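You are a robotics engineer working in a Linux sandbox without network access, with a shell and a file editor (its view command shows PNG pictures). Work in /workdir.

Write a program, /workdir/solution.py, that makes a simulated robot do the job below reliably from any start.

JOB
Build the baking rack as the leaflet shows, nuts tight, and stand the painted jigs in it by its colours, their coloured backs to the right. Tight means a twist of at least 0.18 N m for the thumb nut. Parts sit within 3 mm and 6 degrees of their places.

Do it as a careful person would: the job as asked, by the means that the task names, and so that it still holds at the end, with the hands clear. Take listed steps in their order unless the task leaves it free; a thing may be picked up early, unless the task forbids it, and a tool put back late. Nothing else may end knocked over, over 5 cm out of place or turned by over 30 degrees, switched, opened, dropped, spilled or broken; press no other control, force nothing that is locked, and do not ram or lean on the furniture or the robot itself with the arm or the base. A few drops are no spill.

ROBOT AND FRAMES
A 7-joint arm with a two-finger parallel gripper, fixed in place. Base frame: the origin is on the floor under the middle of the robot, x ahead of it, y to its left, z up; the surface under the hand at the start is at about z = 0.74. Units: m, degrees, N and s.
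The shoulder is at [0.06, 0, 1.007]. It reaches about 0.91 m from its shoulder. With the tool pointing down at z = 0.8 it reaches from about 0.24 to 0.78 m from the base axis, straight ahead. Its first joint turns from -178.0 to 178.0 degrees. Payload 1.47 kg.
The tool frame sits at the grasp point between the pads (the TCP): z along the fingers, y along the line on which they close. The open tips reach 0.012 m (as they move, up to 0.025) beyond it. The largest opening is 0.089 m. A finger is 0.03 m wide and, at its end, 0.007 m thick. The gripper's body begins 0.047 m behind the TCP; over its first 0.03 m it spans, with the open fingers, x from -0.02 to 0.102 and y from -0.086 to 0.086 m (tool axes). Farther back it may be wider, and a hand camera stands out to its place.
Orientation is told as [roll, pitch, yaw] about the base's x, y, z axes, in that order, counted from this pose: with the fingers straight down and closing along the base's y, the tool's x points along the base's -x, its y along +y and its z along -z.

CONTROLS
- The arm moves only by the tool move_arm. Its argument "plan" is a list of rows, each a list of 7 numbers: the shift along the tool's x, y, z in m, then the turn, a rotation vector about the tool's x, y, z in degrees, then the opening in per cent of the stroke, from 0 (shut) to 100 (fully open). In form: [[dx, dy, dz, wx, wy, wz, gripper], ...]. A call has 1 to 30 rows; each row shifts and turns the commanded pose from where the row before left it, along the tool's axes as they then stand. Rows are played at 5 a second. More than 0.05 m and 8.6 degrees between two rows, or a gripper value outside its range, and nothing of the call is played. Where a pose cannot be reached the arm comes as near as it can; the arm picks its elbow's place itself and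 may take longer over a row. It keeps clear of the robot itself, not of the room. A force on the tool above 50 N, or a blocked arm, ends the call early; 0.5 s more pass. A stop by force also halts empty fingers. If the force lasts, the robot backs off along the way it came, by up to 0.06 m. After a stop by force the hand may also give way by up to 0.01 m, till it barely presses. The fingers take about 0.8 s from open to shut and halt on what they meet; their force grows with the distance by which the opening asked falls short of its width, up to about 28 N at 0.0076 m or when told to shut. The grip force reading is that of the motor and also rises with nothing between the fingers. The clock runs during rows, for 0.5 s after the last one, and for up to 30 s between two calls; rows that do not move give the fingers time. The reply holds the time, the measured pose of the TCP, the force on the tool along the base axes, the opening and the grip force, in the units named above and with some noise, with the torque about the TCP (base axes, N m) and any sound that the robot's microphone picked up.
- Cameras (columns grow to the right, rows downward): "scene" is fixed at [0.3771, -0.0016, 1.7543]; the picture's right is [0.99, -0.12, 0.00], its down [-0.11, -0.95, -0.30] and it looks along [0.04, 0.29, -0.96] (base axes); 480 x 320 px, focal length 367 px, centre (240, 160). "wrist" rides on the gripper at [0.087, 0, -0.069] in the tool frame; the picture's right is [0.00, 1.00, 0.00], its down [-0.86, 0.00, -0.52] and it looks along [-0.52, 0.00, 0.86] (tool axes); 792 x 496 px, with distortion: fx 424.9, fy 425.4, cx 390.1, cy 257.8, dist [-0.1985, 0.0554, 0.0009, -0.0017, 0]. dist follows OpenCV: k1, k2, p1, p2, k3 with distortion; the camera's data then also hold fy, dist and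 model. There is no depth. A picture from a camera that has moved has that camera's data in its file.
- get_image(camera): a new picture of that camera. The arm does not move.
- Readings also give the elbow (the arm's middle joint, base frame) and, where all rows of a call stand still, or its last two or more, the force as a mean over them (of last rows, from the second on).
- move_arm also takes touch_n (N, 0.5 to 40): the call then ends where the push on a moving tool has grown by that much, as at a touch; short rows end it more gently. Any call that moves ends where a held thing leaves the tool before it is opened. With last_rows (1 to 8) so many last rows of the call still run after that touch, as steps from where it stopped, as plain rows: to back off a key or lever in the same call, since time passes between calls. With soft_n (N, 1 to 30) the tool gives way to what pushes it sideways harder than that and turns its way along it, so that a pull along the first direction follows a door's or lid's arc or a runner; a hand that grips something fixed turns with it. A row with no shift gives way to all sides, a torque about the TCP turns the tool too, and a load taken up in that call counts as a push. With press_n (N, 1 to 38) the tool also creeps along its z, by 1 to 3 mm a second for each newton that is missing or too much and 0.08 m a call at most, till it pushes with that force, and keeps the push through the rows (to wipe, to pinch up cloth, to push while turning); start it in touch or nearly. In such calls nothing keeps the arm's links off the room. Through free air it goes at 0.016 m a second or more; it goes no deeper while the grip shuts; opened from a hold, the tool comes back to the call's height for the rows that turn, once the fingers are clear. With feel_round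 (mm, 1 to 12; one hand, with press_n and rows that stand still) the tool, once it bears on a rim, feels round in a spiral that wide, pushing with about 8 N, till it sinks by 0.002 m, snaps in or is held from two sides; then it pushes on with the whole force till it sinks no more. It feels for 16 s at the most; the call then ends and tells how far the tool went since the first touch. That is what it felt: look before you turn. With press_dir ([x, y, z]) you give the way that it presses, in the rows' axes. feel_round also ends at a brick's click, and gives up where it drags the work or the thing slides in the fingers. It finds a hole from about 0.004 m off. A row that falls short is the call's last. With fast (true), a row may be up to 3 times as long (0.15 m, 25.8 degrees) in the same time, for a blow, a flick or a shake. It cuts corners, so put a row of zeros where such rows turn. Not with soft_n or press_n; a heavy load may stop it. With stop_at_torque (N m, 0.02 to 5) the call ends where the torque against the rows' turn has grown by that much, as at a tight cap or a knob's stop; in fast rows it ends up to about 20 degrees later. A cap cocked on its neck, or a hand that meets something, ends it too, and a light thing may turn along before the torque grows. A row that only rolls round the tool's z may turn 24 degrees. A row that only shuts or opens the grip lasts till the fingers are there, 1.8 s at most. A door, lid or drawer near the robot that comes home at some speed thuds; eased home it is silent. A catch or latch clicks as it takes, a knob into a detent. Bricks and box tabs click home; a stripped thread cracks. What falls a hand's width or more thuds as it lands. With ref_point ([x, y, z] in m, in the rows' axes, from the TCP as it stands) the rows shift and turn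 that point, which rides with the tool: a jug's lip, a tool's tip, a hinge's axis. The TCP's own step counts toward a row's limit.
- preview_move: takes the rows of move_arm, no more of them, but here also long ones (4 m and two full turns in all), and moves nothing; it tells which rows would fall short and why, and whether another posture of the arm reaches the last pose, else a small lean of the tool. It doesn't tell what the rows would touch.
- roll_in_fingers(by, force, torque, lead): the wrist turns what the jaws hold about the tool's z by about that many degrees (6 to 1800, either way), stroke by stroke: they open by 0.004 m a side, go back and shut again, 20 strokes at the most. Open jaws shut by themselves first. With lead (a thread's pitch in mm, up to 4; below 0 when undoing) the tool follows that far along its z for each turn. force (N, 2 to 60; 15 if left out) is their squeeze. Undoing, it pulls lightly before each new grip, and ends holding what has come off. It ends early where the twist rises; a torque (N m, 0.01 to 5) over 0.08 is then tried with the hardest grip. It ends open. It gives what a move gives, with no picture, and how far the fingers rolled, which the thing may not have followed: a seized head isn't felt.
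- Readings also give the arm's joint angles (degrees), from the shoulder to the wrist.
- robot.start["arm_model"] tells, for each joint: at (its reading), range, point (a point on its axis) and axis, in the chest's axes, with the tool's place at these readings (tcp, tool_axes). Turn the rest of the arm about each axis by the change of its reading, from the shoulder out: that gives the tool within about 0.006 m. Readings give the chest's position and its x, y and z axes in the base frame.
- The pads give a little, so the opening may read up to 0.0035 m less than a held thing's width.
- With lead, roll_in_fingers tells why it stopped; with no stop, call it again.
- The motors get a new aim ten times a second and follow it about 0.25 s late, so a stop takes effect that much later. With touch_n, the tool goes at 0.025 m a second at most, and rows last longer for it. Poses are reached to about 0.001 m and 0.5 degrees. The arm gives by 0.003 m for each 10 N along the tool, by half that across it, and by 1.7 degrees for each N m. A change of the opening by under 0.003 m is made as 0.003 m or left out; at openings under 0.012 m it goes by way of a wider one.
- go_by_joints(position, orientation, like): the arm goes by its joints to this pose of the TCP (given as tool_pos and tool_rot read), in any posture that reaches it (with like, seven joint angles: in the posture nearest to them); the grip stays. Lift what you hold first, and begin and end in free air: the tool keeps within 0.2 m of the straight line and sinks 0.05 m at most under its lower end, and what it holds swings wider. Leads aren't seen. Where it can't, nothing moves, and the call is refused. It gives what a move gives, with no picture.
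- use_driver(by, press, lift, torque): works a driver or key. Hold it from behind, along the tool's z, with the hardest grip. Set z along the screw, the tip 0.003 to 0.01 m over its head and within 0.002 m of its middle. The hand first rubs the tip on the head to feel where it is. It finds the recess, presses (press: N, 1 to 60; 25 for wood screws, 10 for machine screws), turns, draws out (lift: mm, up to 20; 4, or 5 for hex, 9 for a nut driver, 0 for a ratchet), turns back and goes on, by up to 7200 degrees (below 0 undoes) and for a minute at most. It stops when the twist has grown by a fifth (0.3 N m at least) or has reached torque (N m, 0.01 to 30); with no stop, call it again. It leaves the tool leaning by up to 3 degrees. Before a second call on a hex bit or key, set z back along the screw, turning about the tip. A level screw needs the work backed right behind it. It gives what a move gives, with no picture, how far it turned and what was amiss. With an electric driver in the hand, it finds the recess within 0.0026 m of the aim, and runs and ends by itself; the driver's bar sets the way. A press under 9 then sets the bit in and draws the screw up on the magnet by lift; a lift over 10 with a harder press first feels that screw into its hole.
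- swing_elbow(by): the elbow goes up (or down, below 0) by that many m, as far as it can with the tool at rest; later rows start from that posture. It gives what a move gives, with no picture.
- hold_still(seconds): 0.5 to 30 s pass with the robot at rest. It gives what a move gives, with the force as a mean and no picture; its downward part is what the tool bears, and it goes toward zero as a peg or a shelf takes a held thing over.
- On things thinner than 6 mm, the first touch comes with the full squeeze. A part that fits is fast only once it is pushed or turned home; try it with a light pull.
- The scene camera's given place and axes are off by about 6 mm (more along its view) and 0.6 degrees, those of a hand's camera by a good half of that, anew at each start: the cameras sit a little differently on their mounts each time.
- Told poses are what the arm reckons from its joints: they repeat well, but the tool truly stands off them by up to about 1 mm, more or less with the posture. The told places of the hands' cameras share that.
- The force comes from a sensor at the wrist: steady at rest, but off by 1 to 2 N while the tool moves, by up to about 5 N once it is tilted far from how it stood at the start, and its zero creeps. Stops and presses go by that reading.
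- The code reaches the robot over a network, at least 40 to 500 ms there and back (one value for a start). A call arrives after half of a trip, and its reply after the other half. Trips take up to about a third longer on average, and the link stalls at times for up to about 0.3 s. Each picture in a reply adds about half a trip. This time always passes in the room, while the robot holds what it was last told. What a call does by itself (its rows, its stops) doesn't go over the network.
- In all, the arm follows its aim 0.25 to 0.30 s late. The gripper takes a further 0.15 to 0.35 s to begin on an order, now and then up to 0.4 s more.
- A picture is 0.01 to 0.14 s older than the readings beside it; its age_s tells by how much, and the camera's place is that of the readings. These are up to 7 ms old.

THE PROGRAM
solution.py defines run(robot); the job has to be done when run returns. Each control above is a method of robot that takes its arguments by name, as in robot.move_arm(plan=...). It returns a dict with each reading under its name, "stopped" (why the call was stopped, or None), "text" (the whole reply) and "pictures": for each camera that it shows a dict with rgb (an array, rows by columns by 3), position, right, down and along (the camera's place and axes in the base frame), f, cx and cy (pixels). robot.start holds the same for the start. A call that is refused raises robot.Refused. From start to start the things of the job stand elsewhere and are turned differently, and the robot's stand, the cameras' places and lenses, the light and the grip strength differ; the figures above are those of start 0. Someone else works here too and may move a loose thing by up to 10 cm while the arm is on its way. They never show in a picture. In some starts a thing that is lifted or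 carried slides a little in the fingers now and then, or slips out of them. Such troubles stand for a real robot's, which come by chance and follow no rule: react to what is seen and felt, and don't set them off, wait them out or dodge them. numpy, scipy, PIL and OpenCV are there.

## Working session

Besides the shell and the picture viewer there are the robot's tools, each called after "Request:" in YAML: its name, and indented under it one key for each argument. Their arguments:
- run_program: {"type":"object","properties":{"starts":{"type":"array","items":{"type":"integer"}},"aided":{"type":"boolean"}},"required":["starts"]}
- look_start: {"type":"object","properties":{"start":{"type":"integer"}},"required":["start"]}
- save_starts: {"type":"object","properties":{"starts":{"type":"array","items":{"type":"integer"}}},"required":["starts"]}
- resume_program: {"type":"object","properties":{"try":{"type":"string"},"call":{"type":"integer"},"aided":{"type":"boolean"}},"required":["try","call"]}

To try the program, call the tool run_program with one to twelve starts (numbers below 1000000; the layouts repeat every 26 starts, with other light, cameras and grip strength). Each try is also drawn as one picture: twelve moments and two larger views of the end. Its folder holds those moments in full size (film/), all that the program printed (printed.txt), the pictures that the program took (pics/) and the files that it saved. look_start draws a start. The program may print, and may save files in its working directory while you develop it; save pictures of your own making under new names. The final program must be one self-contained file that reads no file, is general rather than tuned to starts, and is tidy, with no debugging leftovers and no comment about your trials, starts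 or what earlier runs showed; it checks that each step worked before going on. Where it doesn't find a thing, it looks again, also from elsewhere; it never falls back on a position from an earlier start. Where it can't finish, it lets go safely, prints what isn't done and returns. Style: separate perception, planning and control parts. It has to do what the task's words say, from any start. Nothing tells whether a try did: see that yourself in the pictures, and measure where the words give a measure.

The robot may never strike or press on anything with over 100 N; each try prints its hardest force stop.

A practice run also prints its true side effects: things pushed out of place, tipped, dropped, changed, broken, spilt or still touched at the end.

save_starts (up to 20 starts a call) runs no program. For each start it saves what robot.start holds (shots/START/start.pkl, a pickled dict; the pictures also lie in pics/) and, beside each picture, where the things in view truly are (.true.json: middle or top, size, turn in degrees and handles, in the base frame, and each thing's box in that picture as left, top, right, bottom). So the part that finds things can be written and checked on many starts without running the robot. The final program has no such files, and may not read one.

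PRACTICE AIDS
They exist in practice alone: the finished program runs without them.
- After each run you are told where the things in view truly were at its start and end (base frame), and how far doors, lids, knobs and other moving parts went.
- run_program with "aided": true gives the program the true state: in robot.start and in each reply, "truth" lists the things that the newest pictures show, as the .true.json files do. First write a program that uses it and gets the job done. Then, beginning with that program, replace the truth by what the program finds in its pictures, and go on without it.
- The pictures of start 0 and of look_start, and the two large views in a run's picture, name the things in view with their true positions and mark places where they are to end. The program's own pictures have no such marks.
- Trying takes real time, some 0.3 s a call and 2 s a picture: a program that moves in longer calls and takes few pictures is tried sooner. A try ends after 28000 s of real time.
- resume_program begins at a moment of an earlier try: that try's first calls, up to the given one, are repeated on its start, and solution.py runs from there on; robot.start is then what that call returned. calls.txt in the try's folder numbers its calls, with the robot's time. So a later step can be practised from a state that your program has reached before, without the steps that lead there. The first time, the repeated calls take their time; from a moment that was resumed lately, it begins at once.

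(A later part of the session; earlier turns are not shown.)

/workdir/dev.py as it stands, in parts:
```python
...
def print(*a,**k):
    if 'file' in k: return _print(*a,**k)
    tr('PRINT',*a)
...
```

View /workdir/v/a.png

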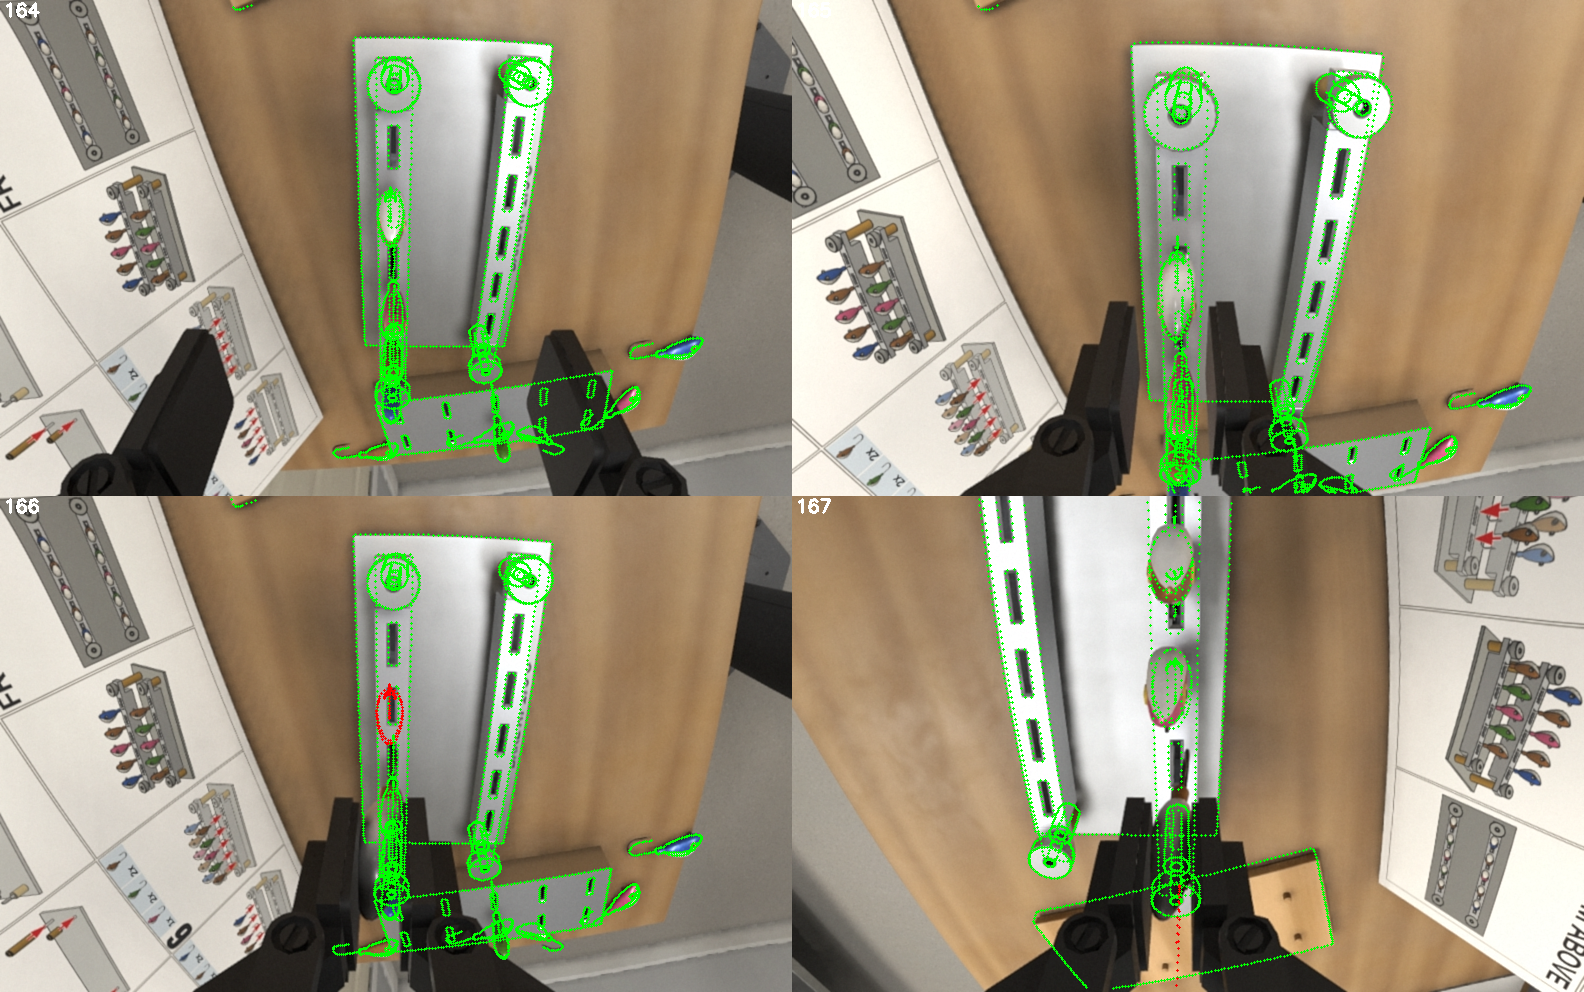

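```bash
cd /workdir; sed -n 1,135p src/40_search.py; sed -n '/^def trust/,/^def calibrate/p' src/35_views.py; sed -n 175,200p src/20_shapes.py
```

```text
# ======================================================================================
# Perception: finding things
# ======================================================================================

NOMINAL_TABLE_HEIGHT = 0.74
RESTING = trust((6 * MM, 6 * MM, 0.01 * MM), (0.01, 0.01, 10))


class PlanMap:
    """How far the views agree that a level plane shows some labels: from -1 (no) to 1 (yes)."""

    CELL = 4 * MM

    def __init__(self, views, labels, height, centre, radius, against=-1):
        steps = np.arange(-radius, radius, self.CELL)
        self.origin = np.array([centre[0] - radius, centre[1] - radius, height])
        points = self.origin + np.dstack([*np.meshgrid(steps + radius, steps + radius),
                                          np.zeros((len(steps),) * 2)])
        total = weights = 0
        for view in views:
            pixels, seen = view.unhidden(points)
            shown = view.label_at(pixels)
            seen &= shown & (labels | against) != 0
            total = total + seen * np.where(shown & labels, 1, -1)
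            weights = weights + seen
        self.values = (total / (weights + 0.1)).astype(np.float32)

    def at(self, points):
        cells = np.clip(np.round((points - self.origin) / self.CELL).astype(int), 0, len(self.values) - 1)
        return self.values[cells[..., 1], cells[..., 0]]

    def take_rectangle(self, length, width):
        """The pose and score of the best rectangle of that size, which then leaves the map."""
        size, best = len(self.values), (-np.inf,)
        inner = tuple(int(side / self.CELL / 2) * 2 + 1 for side in (length, width))
        outer = (inner[0] + 4, inner[1] + 4)
        for yaw in np.arange(0, 180, 3.0):
            turn = cv2.getRotationMatrix2D((size / 2, size / 2), yaw, 1)
            turned = cv2.warpAffine(self.values, turn, (size, size))
            inside, both = (cv2.boxFilter(turned, -1, box, normalize=False) for box in (inner, outer))
            scores = inside / np.prod(inner) - 0.3 * (both - inside) / (np.prod(outer) - np.prod(inner))
            _, score, _, at = cv2.minMaxLoc(scores)
            if score > best[0]:
                best = score, yaw, cv2.invertAffineTransform(turn) @ (*at, 1)
        score, yaw, at = best
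        corners = cv2.boxPoints((tuple(at), inner, yaw))
        cv2.fillConvexPoly(self.values, np.round(corners).astype(np.int32), -0.5)
        return flat_pose(*(self.origin + self.CELL * np.append(at, 0)), yaw), score


# The labels, height, length and width of the top by which a large thing is found.
TOPS = {STAND: (PLATE | STUD, 0.008, 0.25, 0.125), BAR: (BAR_TOP | HOLE, 0.028, 0.236, 0.018),
        HOLDER: (HOLDER_TOP | HOLE, 0.03, 0.22, 0.086), PEG_BOARD: (WOOD, 0.012, 0.229, 0.106),
        OTHER_BOARD: (WOOD, 0.012, 0.251, 0.128), LEAFLET: (PAPER, 0.005, 0.42, 0.04),
        FALLEN_BAR: (BRIGHT_METAL | PLATE, 0.018, 0.19, 0.028)}


def find_large(views, shape, table, centre, radius, tries=2):
    """The places of this shape on the table within `radius` of `centre`, the likeliest first."""
    labels, height, length, width = TOPS[shape]
    against = TABLE | FLOOR | PAPER if labels == WOOD else -1     # the boards are crowded with things
    plan = PlanMap(views, labels, table + height, centre, radius + length / 2, against)
    found = []
    for _ in range(tries):
        top, score = plan.take_rectangle(length, width)
        if score < 0.2:
            break
        foot = shifted(top, -height * Z)
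        turns = (0, 180) if shape in (STAND, LEAFLET, FALLEN_BAR) else (0,) if shape is BAR else (90,)
        lead = -0.02 * Y if shape is LEAFLET else np.zeros(3)
        fits = [fit(views, shape, foot @ pose(rot(Z, turn)) @ pose(p=lead), LEVEL, (16, 10, 6, 4, 3))
                for turn in turns]
        place, evidence = max(fits, key=lambda result: result[1].support)
        if distance(place[:2, 3], centre[:2]) < radius:
            found.append((score + evidence.quality, Thing(shape, place, views=views[:1], quality=evidence.quality)))
    return [thing for _, thing in sorted(found, key=lambda pair: -pair[0])]


def match_faces(views, shape, turns, places, blocks):
    """For many poses at once: how much of the surface falls on pixels with its labels."""
    points = np.einsum("nij,kj->nki", turns, shape.marks) + places[:, None]
    normals = np.einsum("nij,kj->nki", turns, shape.mark_normals)
    scores = np.zeros(len(turns))
    for view in views:
        if view.unhidden(places[:1], blocks)[1][0]:
            pixels, seen = view.project(points)
            labels = view.label_at(pixels)
            worth = np.select([labels & shape.mark_labels != 0, labels & (shape.body | FINGER) != 0],
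                              [1, 0.1], -1)
            facing = np.maximum(normals @ unit(view.eye - places[0]), 0)
            scores += (worth * facing * seen).sum(axis=1)
    return scores


def free_fits(views, shape, point, blocks):
    """The best fits, turned any way, of a small part of which only a point within it is known."""
    rng = np.random.default_rng(0)
    anchor = JIG_HEAD if shape is JIG else np.zeros(3)
    turns = Rotation.random(700 if shape is JIG else 250, rng).as_matrix()
    anchors = np.tile(point, (len(turns), 1))
    if shape is LONG_SPACER:
        anchors[1:] += turns[1:, :, 2] * rng.uniform(-0.02, 0.02, (len(turns) - 1, 1))
    for spread in (1, 0.7, 0.45, 0.3, 0):
        scores = match_faces(views[:4], shape, turns, anchors - turns @ anchor, blocks)
        best = []
        for k in np.argsort(-scores)[:200]:
            axes = slice(None) if shape is JIG else slice(2, 3)
            if all(np.abs(turns[k] - turns[j])[:, axes].max() > 0.25 for j in best):
                best.append(k)
            if len(best) == 8:
                break
        if spread:
            jitter = rng.normal(size=(len(best), 40, 6)) * spread
            jitter[:, 0] = 0
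            anchors = (anchors[best, None] + 3.5 * MM * jitter[..., :3]).reshape(-1, 3)
            turns = (Rotation.from_rotvec(0.25 * jitter[..., 3:].reshape(-1, 3)).as_matrix()
                     @ np.repeat(turns[best], 40, axis=0))
    return [fit(views, shape, pose(turns[k], anchors[k] - turns[k] @ anchor), blocks=blocks) for k in best[:3]]


def resting_fits(views, shape, point, blocks, ground):
    """The best fits of a small part that rests near the point on a level top at this height."""
    anchor = JIG_HEAD if shape is JIG else np.zeros(3)
    steps = np.linspace(-1, 1, 5) * (0.02 if shape is LONG_SPACER else 0.007)
    spots = point + np.array([(x, y, 0) for x in steps for y in steps])
    starts = []
    for turn in resting_turns(shape):
        turns = np.array([rot(Z, yaw) @ turn for yaw in range(0, 360, 360 if abs(turn[2, 2]) > 0.99 else 15)])
        turns, places = np.repeat(turns, len(spots), axis=0), (spots - (turns @ anchor)[:, None]).reshape(-1, 3)
        places[:, 2] = ground - (shape.skin @ turn[2]).min()
        scores = match_faces(views[:4], shape, turns, places, blocks)
        starts.append(pose(turns[scores.argmax()], places[scores.argmax()]))
    prior = trust((6 * MM, 6 * MM, 0.1 * MM), (1, 1, 10)) if shape is JIG else RESTING
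    return [fit(views, shape, start, prior, (14, 9, 6, 4, 3, 3), blocks) for start in starts]

def trust(shift, turn, axes=np.eye(3)):
    """The weight of a belief about a pose that is good to these spreads along and about the axes."""
    spreads = np.concatenate([np.broadcast_to(shift, 3), np.radians(np.broadcast_to(turn, 3))])
    both = np.kron(np.eye(2), axes)
    return both @ np.diag(spreads ** -2.0) @ both.T


def offset_between(place, origin):
    return np.concatenate([place[:3, 3] - origin[:3, 3], rotvec(place[:3, :3] @ origin[:3, :3].T)])


def stepped(place, step):
    return pose(twist(step)[:3, :3] @ place[:3, :3], place[:3, 3] + step[:3])


LOOSELY = trust(8 * MM, 20)
SAME_HEIGHT = trust((8 * MM, 8 * MM, 0.3 * MM), (2, 2, 20))
LEVEL = trust((15 * MM, 15 * MM, 1.5 * MM), (0.2, 0.2, 10))


def fit(views, shape, start, prior=LOOSELY, reaches=(8, 6, 4, 3, 3), blocks=None, riders=()):
    """The pose near `start` at which the shape's edges meet those in the views, and the evidence.

    `riders` are further shapes that move with it, each with its pose in the frame of the first."""
    place, evidence = start, Evidence()
    for reach in reaches:
        evidence = sum((gather_evidence(view, member, place @ offset, reach, blocks, place[:3, 3])
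                        for view in views for member, offset in ((shape, np.eye(4)), *riders)), Evidence())
        pull = evidence.pull - prior @ offset_between(place, start)
        place = stepped(place, np.linalg.solve(evidence.normal + prior, pull))
    return place, evidence


def calibrate(camera, views, things, reaches):
    return shape.finish(3)


def make_bar():
    shape = Shape("bar").block(118, 9.1, BAR_HEIGHT - EAR_THICKNESS, BAR_HEIGHT, BRIGHT_METAL)
    shape.block(92.5, 9.1, 0, BAR_HEIGHT - EAR_THICKNESS, 0)
    for x in (-STUD_X, STUD_X):
        shape.patch(circle(3.45, BAR_HEIGHT, (x, 0), 12), BRIGHT_METAL, hole=True)
    for x in BAR_SLOTS:
        shape.patch(rectangle(12, 2.9, BAR_HEIGHT, (x, 0)), BRIGHT_METAL, hole=True)
    return shape.finish(3)


def make_fallen_bar():
    """A bar that lies on its side, with its top toward y."""
    half = np.array([(92.5, -14), (92.5, 4), (118, 4), (118, 14)])
    rim = np.vstack([half, half[::-1] * (-1, 1)])
    rings = [np.insert(ring, 2, z, axis=1) for ring, z in ((rim, 0), (rim, 18.2), (0 * rim + (0, 9), 18.2))]
    return Shape("fallen bar").solid((0, 0, 9), (92.5, 14, 9)).loft(rings, [0, BRIGHT_METAL | PLATE]).finish(3)


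def make_holder():
    shape = Shape("holder").block(43.1, 110.1, 0, 30.2, BRIGHT_METAL)
    for centre in HOLDER_SLOTS:
        shape.patch(rectangle(12, 2.9, 30.2, centre), BRIGHT_METAL, hole=True)
    return shape.finish(3)
```

```bash
cd /workdir; python rv.py 23_141 69 70 93 -l -n; python -c "
import cv2;im=cv2.imread('/workdir/v/a.png');cv2.imwrite('/workdir/v/a.png',cv2.resize(im,None,fx=.7,fy=.7,interpolation=cv2.INTER_AREA))"; cat lab2.py | head -70
```

```text
"""lab2.py RUN... : training labels from job runs -> data/jRUN_n.npz"""
import os,sys;os.environ['OPENBLAS_NUM_THREADS']='1'
import numpy as np,cv2,pickle,json
cv2.setNumThreads(1)
import rv,sol as S,eng,fitrest as FR
from labels import ANY,PEGBOX
import types;TP=types.ModuleType('tp');TP.__dict__.update(S.__dict__);exec(open('tpose.py').read(),TP.__dict__)
KEY={'stand':'stand','bar':'bar','holder':'holder','peg board':'board','short spacer':'short','long spacer':'long','nut':'nut','jig':'jig'}
A=pickle.load(open('fit2.pkl','rb'));pic0=rv.START['pictures']['wrist']
def mid(t): return S.apply(t.pose,(0,0,{S.BAR:.014,S.STAND:.039}.get(t.shape,0)))
def tname(t): return {S.BAR:'slotted bar',S.STAND:'baking stand',S.NUT:'thumb nut'}.get(t.shape,t.name.replace('jig','bait fish jig'))
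def one(R,n,out,ths,truth):
    v=R.view(n);P=v.pose;rgb=R.rgb(n);w=R.log[n]['width']
    c=eng.Cam(dict(pic0,rgb=rgb,position=P[:3,3],right=P[:3,0],down=P[:3,1],along=P[:3,2]))
    F=FR.tableframe(out);g=FR.ground(c,F);lab=np.full((496,792),eng.TABLE,'u1');u,vv=g[...,0],g[...,1]
    lab[(u<-.324)|(vv<-.25)|(u>.38)|(vv>.125)&(u>-.23)|(vv>.27)]=ANY;lab[(u<-.345)|(vv<-.27)&(u<.5)]=eng.REST
    if R.layout==5: lab[:]=ANY
    dep=np.full((496,792),9,'f4');ids=np.full((496,792),255,'u1');ign=[]
    for k,T,sc in out:
        if k=='leaflet': eng.render(c,FR.M[k],T,lab,dep)
        if k=='board2':
            if sc>.15: eng.render(c,FR.M[k],T,lab,dep);eng.render(c,PEGBOX,T,lab,dep)
            else: eng.render(c,eng.Mesh().box(90,150,0,55,ANY,ANY),T,lab,dep)
        if k=='board': eng.render(c,FR.M[k],T,lab,dep)
    good=[]
    for t in ths:
        if t.shape.name not in KEY or t.shape is S.PEG_BOARD: continue
        small=t.shape in S.SMALL_PARTS
        if small and not v.project(S.apply(t.pose,t.shape.marks[::9]))[1].any(): good.append(t);continue
        first=any(S.distance(T[:3,3],t.pose[:3,3])<.0015 and s>.45 and (t.shape is not S.JIG or S.turn_between(T,t.pose)<20) for k,T,s in out)
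        B=S.Blocks([o for o in ths if o is not t])
        pri=S.trust(.0006,2.5 if t.shape is S.JIG else 1 if small else .2) if not t.built_in else S.trust(.0007,4 if t.shape is S.JIG else 1.5 if small else .3)
        us=[x for x in truth if x['name']==tname(t)];x=min(us,key=lambda x:S.distance(x['centre'],mid(t)),default=None)
        d=S.distance(x['centre'],mid(t)) if x else None;sure=False
        if t.shape is S.JIG and x and d<.012:
            if t.held: P,c_=TP.held_pose(x,v.tool,R.log[n]['hold'] if R.new else S.on_facet(R.log[n]['hold'],1 if R.log[n]['hold'][1,2]<0 else -1) if S.by_the_edges(R.log[n]['hold']) else R.log[n]['hold'])
            else: P,c_=TP.tpose(x,t.pose,S.trust(.01,3))
            if c_<12 and (t.held or first or x['tilt']<12 or t.quality>.5 and x['centre'][2]<.7465): t.pose=P;sure=True;d=0;pri=S.trust(.0004,1.2)
        T,e=S.fit([v],t.shape,t.pose,pri,(5,4,3),B)
        agree=d is not None and d<.0022 and (not(t.held or t.built_in) or abs(min(x['tilt'],180-x['tilt'])-min(a:=S.angle_between(t.pose[:3,2],S.Z),180-a))<4)
        ok=sure or first and (d is None or d<.003 or d>.02) or agree and (t.built_in or t.held and t.shape is not S.JIG or not small or abs(t.pose[2,2])>.985 and e.quality>.3) or t.built_in and (d is None or d>.02) or e.quality>.55 or t.held and t.shape is S.NUT and e.quality>.2
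        if not ok:
            ign.append((t.pose[:3,3],.047 if t.shape is S.JIG else .03 if small else 1));continue
        good.append(t);eng.render(c,FR.M[KEY[t.shape.name]],T if e.quality>.35 else t.pose,lab,dep,ids,1 if t.held else 0,FR.COL.get(t.colour,eng.BLUE))
    for x in truth:
        if not any(tname(t)==x['name'] and S.distance(mid(t),x['centre'])<.004 for t in good) and max(x['size'])<.3 and any(k in x['name'] for k in('jig','spacer','thumb','slotted','stand')): ign.append((np.array(x['centre']),max(x['size'])/2+.008))
    ray=S.unit(eng.rays(c))
    for p,r in ign: lab[np.linalg.norm(np.cross(ray,(p-c.p)@c.R),axis=2)<r]=255
    fm=v.labels[0]==21;k,lb=cv2.connectedComponents(fm.astype('u1'));fm=np.isin(lb,[j for j in set(lb[-1]) if j]);fm[:270]=0
    held=(ids==1);l2=np.zeros_like(lab);eng.render(c,eng.fingers((14.3,.8,0,14.7,0,7.8),w),v.tool,l2,dep);pads=l2==21
    fm=(fm&~(held&~pads))|(cv2.erode(pads.astype('u1'),np.ones((5,5)))>0)
    lab[fm]=21;return rgb,lab,(lab==255).mean()
def go(r,most=140):
    R=rv.Run(r);R.new=int(r.split('_')[0])>18;R.layout=int(R.d.split('start')[1])%26;out=A[R.layout or 100];N=min(len(R.log),len(R.files))
    n0=next(n for n in range(N) if 'after' not in R.log[n] or R.log[n]['t']>R.log[0]['t'] and R.log[n]['caller']!='views_of');keep=[]
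    for n in range(N):
        e=R.log[n]
        if not any(S.distance(e['tool'][:3,3],R.log[m]['tool'][:3,3])<.02 and S.turn_between(e['tool'],R.log[m]['tool'])<10 and n-m<40 for m in keep): keep.append(n)
    if len(keep)>most: keep=sorted(np.random.default_rng(0).choice(keep,most,False))
    k=0
    for n in keep:
        ths=R.things(n0,'before') if n<n0 else R.things(n)
        if sum(t.shape in S.PART_COUNTS for t in ths)<20: continue
        rgb,lab,f=one(R,n,out,ths,R.log[n]['truth'] or [])
        if f<.5: np.savez_compressed(f'data/j{r}_{n}.npz',rgb=rgb,lab=lab);k+=1
    print(r,N,len(keep),k,flush=True)
if __name__=='__main__':
    import multiprocessing as mp;mp.Pool(2).map(go,sys.argv[1:],1)
```

View /workdir/v/a.png

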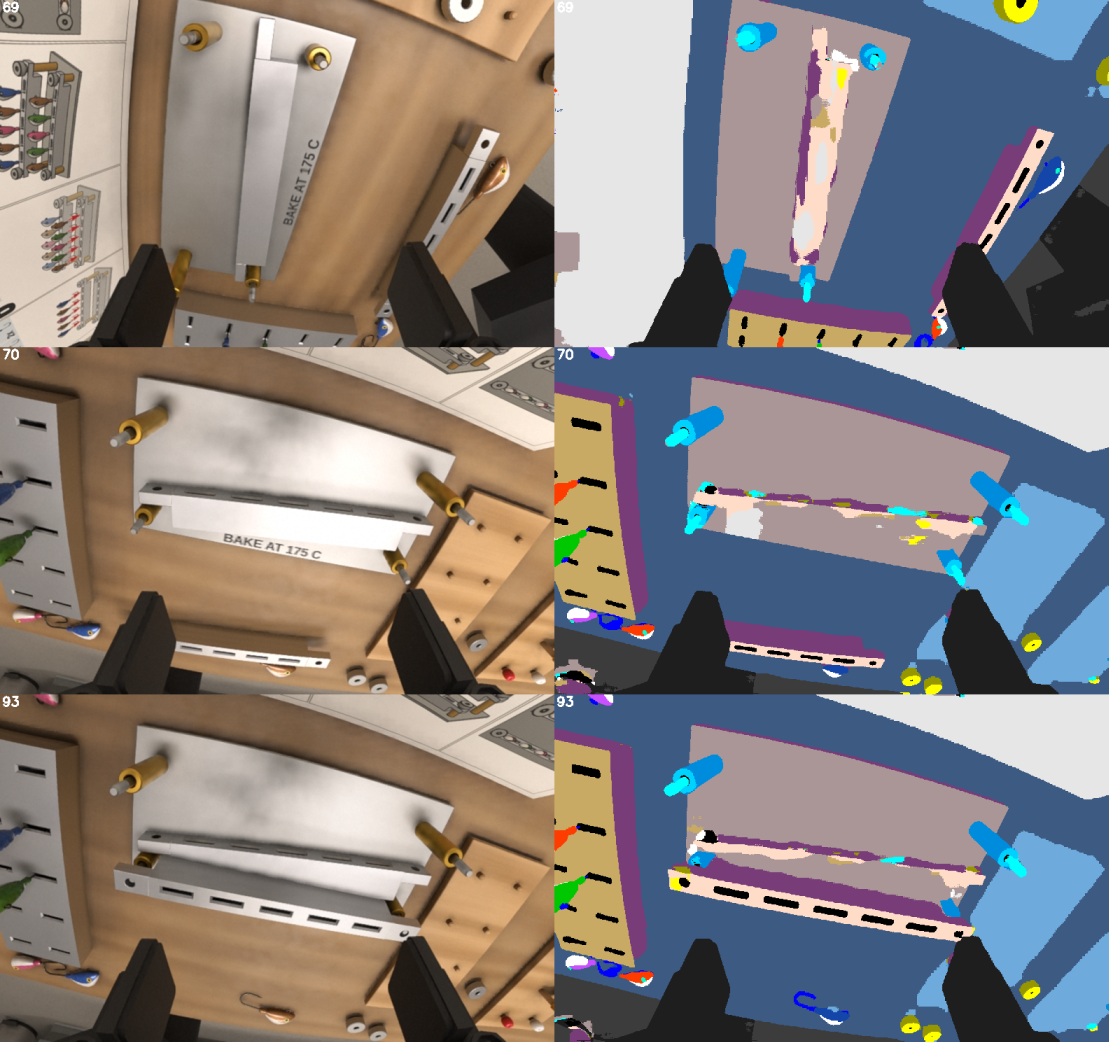

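```bash
cd /workdir; for d in runs/018_* runs/020_* runs/022_* runs/023_*; do python - $d <<'E'
import sys,re
d=sys.argv[1];out=[];g=0;part='';n=0
for l in open(d+'/trace.txt'):
    w=l.split()
    if 'PLAN' in l and '::' in l: part=l.split('::')[1].split('@')[0].strip().split(' ')[-1]
    if ' grip w' in l: g=int(w[0]);n+=1;done=0
    if ('left the tool' in l or 'slipped out' in l) and g and not done: out.append(f"{part}#{n}+{int(w[0])-g}s");done=1
print(d[5:],n,*out)
E
done
```

```text
018_start26 10 nut#9+4s
018_start27 28 spacer#4+4s spacer#5+6s
018_start29 26
018_start30 23
018_start40 12
018_start41 22
020_start54 27
020_start58 26
020_start59 9 bar#9+4s
020_start60 26 nut#11+2s jig#22+4s
020_start63 47 bar#7+2s jig#29+2s jig#34+2s jig#44+2s
020_start64 15
020_start67 28
020_start72 32 spacer#2+3s jig#25+4s jig#27+29s
020_start74 7 jig#1+1s spacer#4+6s
020_start76 31
022_start104 26
022_start105 29
022_start107 19
022_start108 36
022_start109 8 spacer#2+7s spacer#5+840s
022_start113 5
022_start114 34 nut#16+7s jig#24+8s
022_start117 29
022_start118 20 nut#14+6s
022_start120 28
022_start121 26
022_start122 7
023_start132 28
023_start136 28 spacer#3+4s spacer#6+4s
023_start137 37 jig#29+4s
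023_start138 32
023_start141 9 jig#2+2s bar#8+3s
023_start142 36 spacer#1+4s jig#28+70s jig#32+2s
023_start145 26 bar#6+5s
023_start149 33
023_start150 30
023_start152 32
023_start153 37
023_start155 27
```

```bash
cd /workdir; python rv.py 23_141 64 91 -l; python -c "
import cv2;im=cv2.imread('/workdir/v/a.png');cv2.imwrite('/workdir/v/a.png',cv2.resize(im,None,fx=.8,fy=.8,interpolation=cv2.INTER_AREA))"; sed -n '/^class Evidence/,/^def trust/p' src/35_views.py; sed -n '/^class Terrain/,/^class Reach/p' src/50_reach.py
```

```text
class Evidence:
    """How the edges in the pictures bear on a pose."""
    normal: np.ndarray = field(default_factory=lambda: np.zeros((6, 6)))    # of least squares
    pull: np.ndarray = field(default_factory=lambda: np.zeros(6))
    seen: float = 0                               # edge samples in plain view
    support: float = 0                            # those that were found, less those refuted

    def __add__(self, other):
        return Evidence(self.normal + other.normal, self.pull + other.pull, self.seen + other.seen,
                        self.support + other.support)

    @property
    def quality(self):
        return self.support / (self.seen + 5)


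def gather_evidence(view, shape, place, reach, blocks=None, pivot=None):
    """Looks for each edge of the shape up to `reach` pixels to either side of its place."""
    pivot = place[:3, 3] if pivot is None else pivot
    points, tangents, inward, labels = shape.outline(apply(inverse(place), view.eye), place[2, :3])
    points, tangents, inward = apply(place, points), tangents @ place[:3, :3].T, inward @ place[:3, :3].T
    if shape is OPEN_FINGERS:
        pixels, seen = view.project(points)
    else:
        pixels, seen = view.unhidden(points, blocks)
    if not seen.any():
        return Evidence()
    points, pixels, labels = points[seen], pixels[seen], labels[seen]
    nudges = np.stack([tangents[seen], inward[seen], *np.tile(np.eye(3)[:, None], (1, len(points), 1))])
    moves = (view.project(points + 1e-5 * nudges)[0] - pixels) / 1e-5
    outward = unit(moves[0] @ np.array([[0, 1], [-1, 0]]))
    outward *= np.where((outward * moves[1]).sum(axis=1) > 0, -1, 1)[:, None]

    steps = np.arange(-reach - 2, reach + 3)
    bloom = OUTLINE_BLOOM * (labels == shape.body) * (shape in SMALL_PARTS)
    line = pixels[:, None] + outward[:, None] * (steps + bloom[:, None])[..., None]
    belief = view.belief(labels[:, None], line)
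    signal = np.where((labels == WIRE)[:, None], 3 * np.gradient(belief, axis=1), 2 * belief - 1)
    before, after = signal[:, 1:-2], signal[:, 2:-1]
    strength = np.minimum(np.maximum(before, signal[:, :-3]), -np.minimum(after, signal[:, 3:]))
    crossing = (before > 0) & (after <= 0) & (strength > 0.2)
    if shape is not OPEN_FINGERS:
        crossing &= view.label_at(line[:, 3:]) != FINGER
    offsets = np.where(crossing, steps[1:-2] + before / np.maximum(before - after, 1e-6), 1e3)
    nearest = np.arange(len(points)), np.abs(offsets).argmin(axis=1)
    offset, strength = offsets[nearest], np.clip(strength[nearest], 0, 1) * crossing[nearest]

    slope = (moves[2:] * outward).sum(axis=2).T
    jacobian = np.hstack([slope, np.cross(points - pivot, slope)])
    weight = 0.2 * strength / (1 + (3 * offset / reach) ** 2) ** 2
    found = np.abs(offset) < np.maximum(1.3, 0.6 * MM * np.linalg.norm(slope, axis=1))
    refuted = ~found & (belief[:, reach] < 0.5) & (labels != WIRE)
    return Evidence(jacobian.T @ (jacobian * weight[:, None]), jacobian.T @ (weight * offset),
                    len(points), found.sum() - 0.5 * refuted.sum())


def trust(shift, turn, axes=np.eye(3)):
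class Terrain:
    """The height of all things, seen from above. What is clear of it can be reached from above."""

    def __init__(self, things, table, robot):
        foot = Thing(ROBOT_FOOT, pose(p=(*robot[:2], table)))
        points = np.vstack([thing.skin for thing in [*things, foot]])
        self.origin = points[:, :2].min(axis=0) - 12 * MM
        self.size = ((points[:, :2].max(axis=0) - self.origin) / MM + 12).astype(np.int32)   # in millimetres
        heights = np.full(self.size.prod(), table, np.float32)
        np.maximum.at(heights, self.cells(points), points[:, 2].astype(np.float32))
        self.fine, self.coarse = (
            cv2.dilate(heights.reshape(self.size[::-1]), cv2.getStructuringElement(cv2.MORPH_ELLIPSE, size))
            .ravel() for size in ((4, 4), (15, 15)))

    def cells(self, points):
        column, row = (np.clip((points[..., k] - self.origin[k]) / MM, 0, self.size[k] - 1).astype(np.int32)
                       for k in (0, 1))
        return row * self.size[0] + column

    def height_at(self, points):
        return self.fine[self.cells(points)]

    def gaps(self, poses, points, heights):
        """For each pose, the least height of the points over the terrain."""
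        placed = points @ poses[:, :3, :3].transpose(0, 2, 1) + poses[:, None, :3, 3]
        return (placed[..., 2] - heights[self.cells(placed)]).min(axis=1, initial=1)

    def clears(self, tools, hand, gap=0.0):
        """For each pose of the tool, whether the hand is clear of everything."""
        left = np.arange(len(tools))
        for points, heights, least in ((hand.corners, self.fine, 0), (hand.rest, self.coarse, 3 * MM),
                                       (hand.fingers, self.fine, 0)):
            left = left[self.gaps(tools[left], points, heights) > least + gap]
        return np.isin(np.arange(len(tools)), left)


TRAVEL_HEIGHT = 0.145         # over the table, of the lowest point of the hand and of what it holds


@dataclass
class Station:
    """A pose of the tool, and a free pose above it with the posture for that."""
    tool: np.ndarray
    above: np.ndarray
    posture: np.ndarray
    cost: float
    opening: float = 0.0


class Reach:
```

View /workdir/v/a.png

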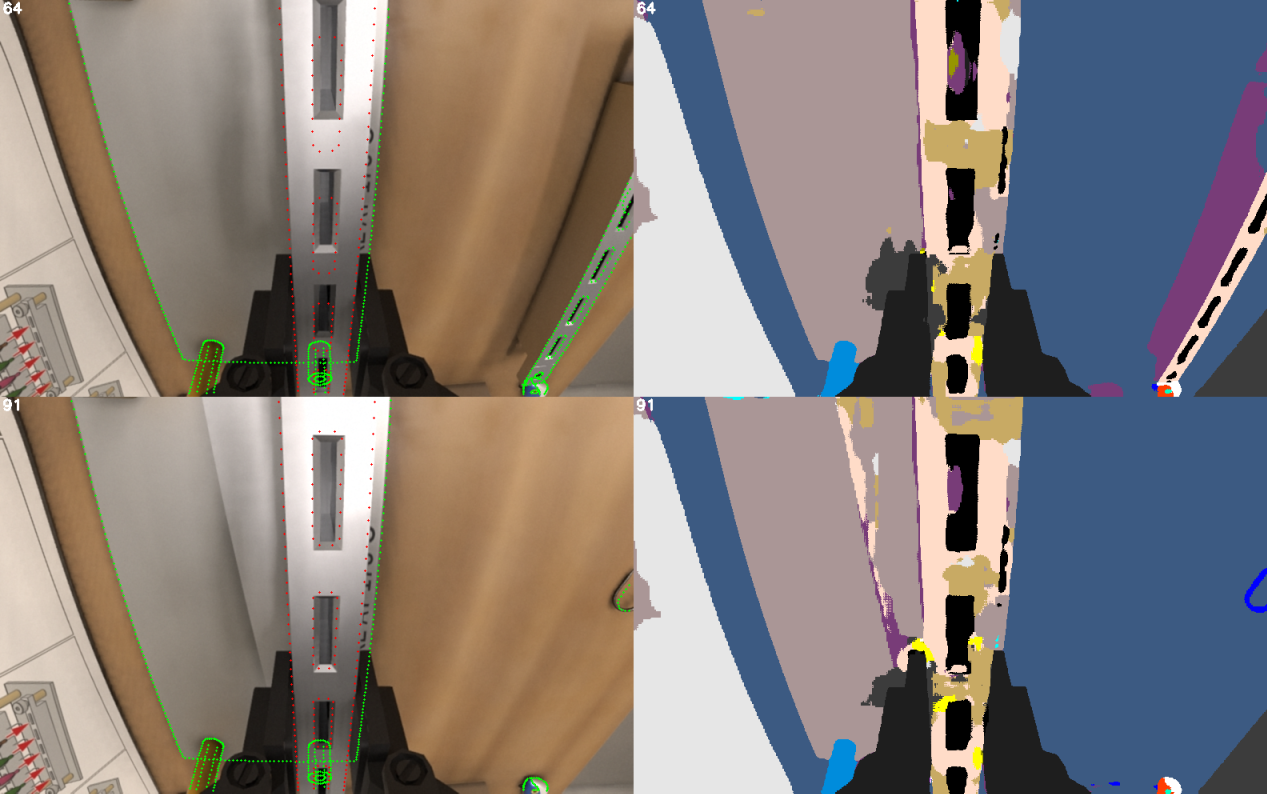

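```bash
cd /workdir; nohup nice -n 10 python lab2.py 23_132 23_136 23_137 23_138 23_142 23_149 23_150 23_152 23_153 23_155 > lab.log 2>&1 &
cd /workdir; cat ed.py; sed -n '/^class Thing/,$p' src/20_shapes.py; sed -n '/^class Reach/,$p' src/50_reach.py; python tv.py 23_132 319 425 | cut -c1-170
```

```text
import glob
def sub(f,a,b,n=1):
    f=glob.glob('/workdir/src/'+f+'*')[0] if f[:2].isdigit() else '/workdir/'+f
    s=open(f).read();assert a in s,(f,a);assert n!=1 or s.count(a)==1,('multi',f,a);open(f,'w').write(s.replace(a,b))
def between(f,a,b,new):
    "replace from the start of a up to (not including) b; b None = end"
    f=glob.glob('/workdir/src/'+f+'*')[0] if f[:2].isdigit() else '/workdir/'+f
    s=open(f).read();assert s.count(a)==1,(f,a,s.count(a));i=s.index(a);j=len(s) if b is None else s.index(b,i+1);open(f,'w').write(s[:i]+new+s[j:])
class Thing:
    shape: Shape
    pose: np.ndarray
    colour: str = ""
    views: list = field(default_factory=list)     # the pictures that show it where it now is
    quality: float = 1.0                          # of its fit to them
    handled: float = 0                            # how often the hand has moved it
    doubts: int = 0                               # how often a last look has upset a plan for it
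    failed_picks: list = field(default_factory=list)
    idle_runs: int = 0                            # how often a nut was turned without getting tight
    tight: bool = False
    built_in: bool = False

    @property
    def name(self):
        return f"{self.colour} {self.shape.name}".strip()

    @property
    def sure(self):
        return self.built_in or self.quality > GOOD_FIT and len(self.failed_picks) < 2

    @property
    def centre(self):
        return apply(self.pose, JIG_HEAD) if self.shape is JIG else self.pose[:3, 3]

    @property
    def skin(self):
        return apply(self.pose, self.shape.skin)


class Reach:
    """Finds postures and routes among a fixed set of things."""

    def __init__(self, kinematics, things, table):
        self.kinematics, self.table = kinematics, table
        self.terrain = Terrain(things, table, kinematics.shoulder)

    def links_clear(self, postures):
        points = self.kinematics.undersides(np.array(postures))
        return self.terrain.gaps(np.eye(4)[None], points, self.terrain.coarse)[0] > 0

    def station(self, tool, hand):
        """How to come straight down to this pose from the travel height; None if there is no way."""
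        rise = max(0.0, self.table + TRAVEL_HEIGHT - hand.lowest(tool))
        for cost, posture in self.kinematics.postures_near(tool):
            way = [posture]
            for share in (0, 0.3, 0.65, 1):
                solved, valid = self.kinematics.solve(shifted(tool, share * rise * Z), way[-1:], 7)
                if not valid[0] or np.abs(solved[0] - way[-1]).max() > 45:
                    break
                way.append(solved[0])
            else:
                if self.links_clear(way[1:]) and all(np.abs(way[-1] - refused).max() > 12
                                                     for refused in self.kinematics.refused):
                    return Station(tool, shifted(tool, rise * Z), way[-1], cost)
        return None

    def overstretch(self, tools):
        """For each pose of the tool, by how much its wrist is farther off than is easy to reach."""
        wrists = tools[:, :3, 3] - WRIST_SETBACK * tools[:, :3, 2] - self.kinematics.shoulder
        along = np.einsum("ni,ni->n", wrists, tools[:, :3, 2])
        across = np.linalg.norm(np.cross(wrists, tools[:, :3, 2]), axis=1)
        return np.maximum(0, np.hypot(along, across - WRIST_OFFSET) + WRIST_OFFSET - EASY_REACH)

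    def follows(self, station, end, hand):
        """Whether the arm can go on from a station to this pose, and up again."""
        rise = max(0.0, self.table + TRAVEL_HEIGHT - hand.lowest(end))
        way = [station.posture]
        for tool in (station.tool, blend(station.tool, end, 0.5), end, shifted(end, rise * Z)):
            solved, valid = self.kinematics.solve(tool, way[-1:], 10)
            if not valid[0] or np.abs(solved[0] - way[-1]).max() > 60:
                return False
            way.append(solved[0])
        return self.links_clear(way[1:])

    def sweep_peak(self, start, end, hand):
        """How high the tool gets if all joints turn evenly between two postures; infinite if that is unsafe."""
        postures = np.linspace(start, end, int(np.abs(end - start).max() / 3) + 3)
        tools = self.kinematics.forward(postures)[0]
        gaps = self.terrain.gaps(tools, hand.rest, self.terrain.coarse)
        lows = np.array([hand.lowest(tool) for tool in tools])
        clear = (gaps.min() > min(0.03, gaps[0] - 0.004, gaps[-1] - 0.004)
                 and lows.min() > min(self.table + TRAVEL_HEIGHT, lows[0], lows[-1]) - 0.012
                 and self.links_clear(postures[1:-1]))
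        return tools[:, 2, 3].max() if clear else np.inf

    def low_road(self, start, end, hand, count, extra):
        """Postures that keep the tool on a straight line, `extra` above the travel height."""
        first, last = self.kinematics.tool_at(start), self.kinematics.tool_at(end)
        way = []
        for share in np.linspace(0, 1, count + 2)[1:-1]:
            seed = start + share * (end - start)
            tool = pose(self.kinematics.tool_at(seed)[:3, :3], blend(first, last, share)[:3, 3])
            tool = shifted(tool, (self.table + TRAVEL_HEIGHT + extra - hand.lowest(tool)) * Z)
            solved, valid = self.kinematics.solve(tool, [seed])
            way += list(solved[valid & (np.abs(solved - seed).max() < 50)])
        return way

    def detours(self, start, end, hand):
        """Lists of postures to pass between two others, the plainest and lowest first."""
        yield []
        for count, extra in ((1, 0.005), (1, 0.02), (2, 0.01), (4, 0.01)):
            yield self.low_road(start, end, hand, count, extra)
        lifts = []
        for posture in (start, end):
            tool = self.kinematics.tool_at(posture)
            inward = unit((self.kinematics.shoulder - tool[:3, 3]) * (1, 1, 0))
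            inward *= np.clip(distance(tool[:2, 3], self.kinematics.shoulder[:2]) - 0.42, -0.05, 0.1)
            for up in (0.05, 0.13):
                solved, valid = self.kinematics.solve(shifted(tool, inward + up * Z), [posture])
                lifts.append(list(solved[valid]))
        middle = (start + end) / 2
        middle[1:6] = (-5, 0, 100, 0, 80)
        bows = [list(np.linspace(start, end, count + 2)[1:-1] - (0, back, 0, 0, 0, 0, 0))
                for count, back in ((1, 10), (1, 22), (3, 18), (4, 32))]
        yield from (bows[0], lifts[0], lifts[2], bows[1], lifts[0] + lifts[2], lifts[1] + lifts[3], *bows[2:],
                    [middle], lifts[1] + bows[3] + lifts[3], lifts[1] + [middle] + lifts[3])

    def route(self, start, end, hand, leeway):
        """The postures to pass on the way to `end`, if possible no more than `leeway` higher up than
        the ends; None if no way is clear."""
        ceiling = self.kinematics.forward(np.array([start, end]))[0][:, 2, 3].max() + leeway
        lowest, best = np.inf, None
        for detour in self.detours(start, end, hand):
            way = [start, *detour, end]
            peak = max(self.sweep_peak(a, b, hand) for a, b in zip(way, way[1:]))
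            if peak < lowest:
                lowest, best = peak, way[1:]
            if peak < ceiling:
                break
        return best

    def viewpoints(self, mount, target, span, headroom, blocks):
        """The stations from which the camera looks at the target, with the side that it is on."""
        hand, found = hand_between(FULL_OPENING, FULL_OPENING), []
        for slant, cost in ((31, 0), (14, 0.5), (48, 1)):
            for azimuth in range(0, 360, 30):
                back = rot(Z, azimuth) @ rot(Y, slant) @ Z
                tool = pose(axes_from(-back, np.cross(back, Z)), target + span * back) @ inverse(mount)
                tool = shifted(tool, back / back[2] * max(0, self.table + headroom - hand.lowest(tool)))
                if self.terrain.clears(tool[None], hand, 0.02)[0]:
                    hidden = blocks.hide(apply(tool, mount[:3, 3]), target[None] + 5 * MM * Z)[0]
                    found += [(back, Station(tool, tool, posture, cost + effort + 4 * hidden))
                              for effort, posture in self.kinematics.postures(tool, (0,))[:1]
                              if self.links_clear([posture])]
            if sum(station.cost < 2.5 for _, station in found) >= 7:
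                break
        return found
319 result [105.1,35.7,32.5] q0.76 misfit 0.41
319 PLAN 1 front right spacer :: short spacer@[162,78.5,6.9] up00 q0.42 T1>1/5.8 ((-8.5,1),-90) pad[0,6.2] open9
338 grip w13.4 f28
342 hold 48 [1.7,-0.1,-1.5] [0,3.8,-0.1] q0.55
342 PRINT the short spacer would not go into its place
366 see [49,51] ~short spacer[0.5,2.1,-1.3]q0.44
366 !! transfer Stale
372 PLAN 1 front right spacer :: short spacer@[162.7,79.3,6.9] up00 q0.44 T1>1/7.8 ((-6,1),-90) pad[0,6.2] open9
391 grip w13.4 f28
395 hold 56 [1.6,-0.1,-1.2] [0,3.7,-0.2] q0.58
395 PRINT the short spacer would not go into its place
404 hold 57 [0,0,-0.1] [0,0,0] q0.57
407 lower short 1.6 [-0.1,-1,-0.1] seat
407 seat True [0,0.3,0.5] [-0.1,-1,-0.1]
422 see [58,60] ~short spacer[-0.6,1.1,-1.4]q0.56
422 !! transfer Stale
```

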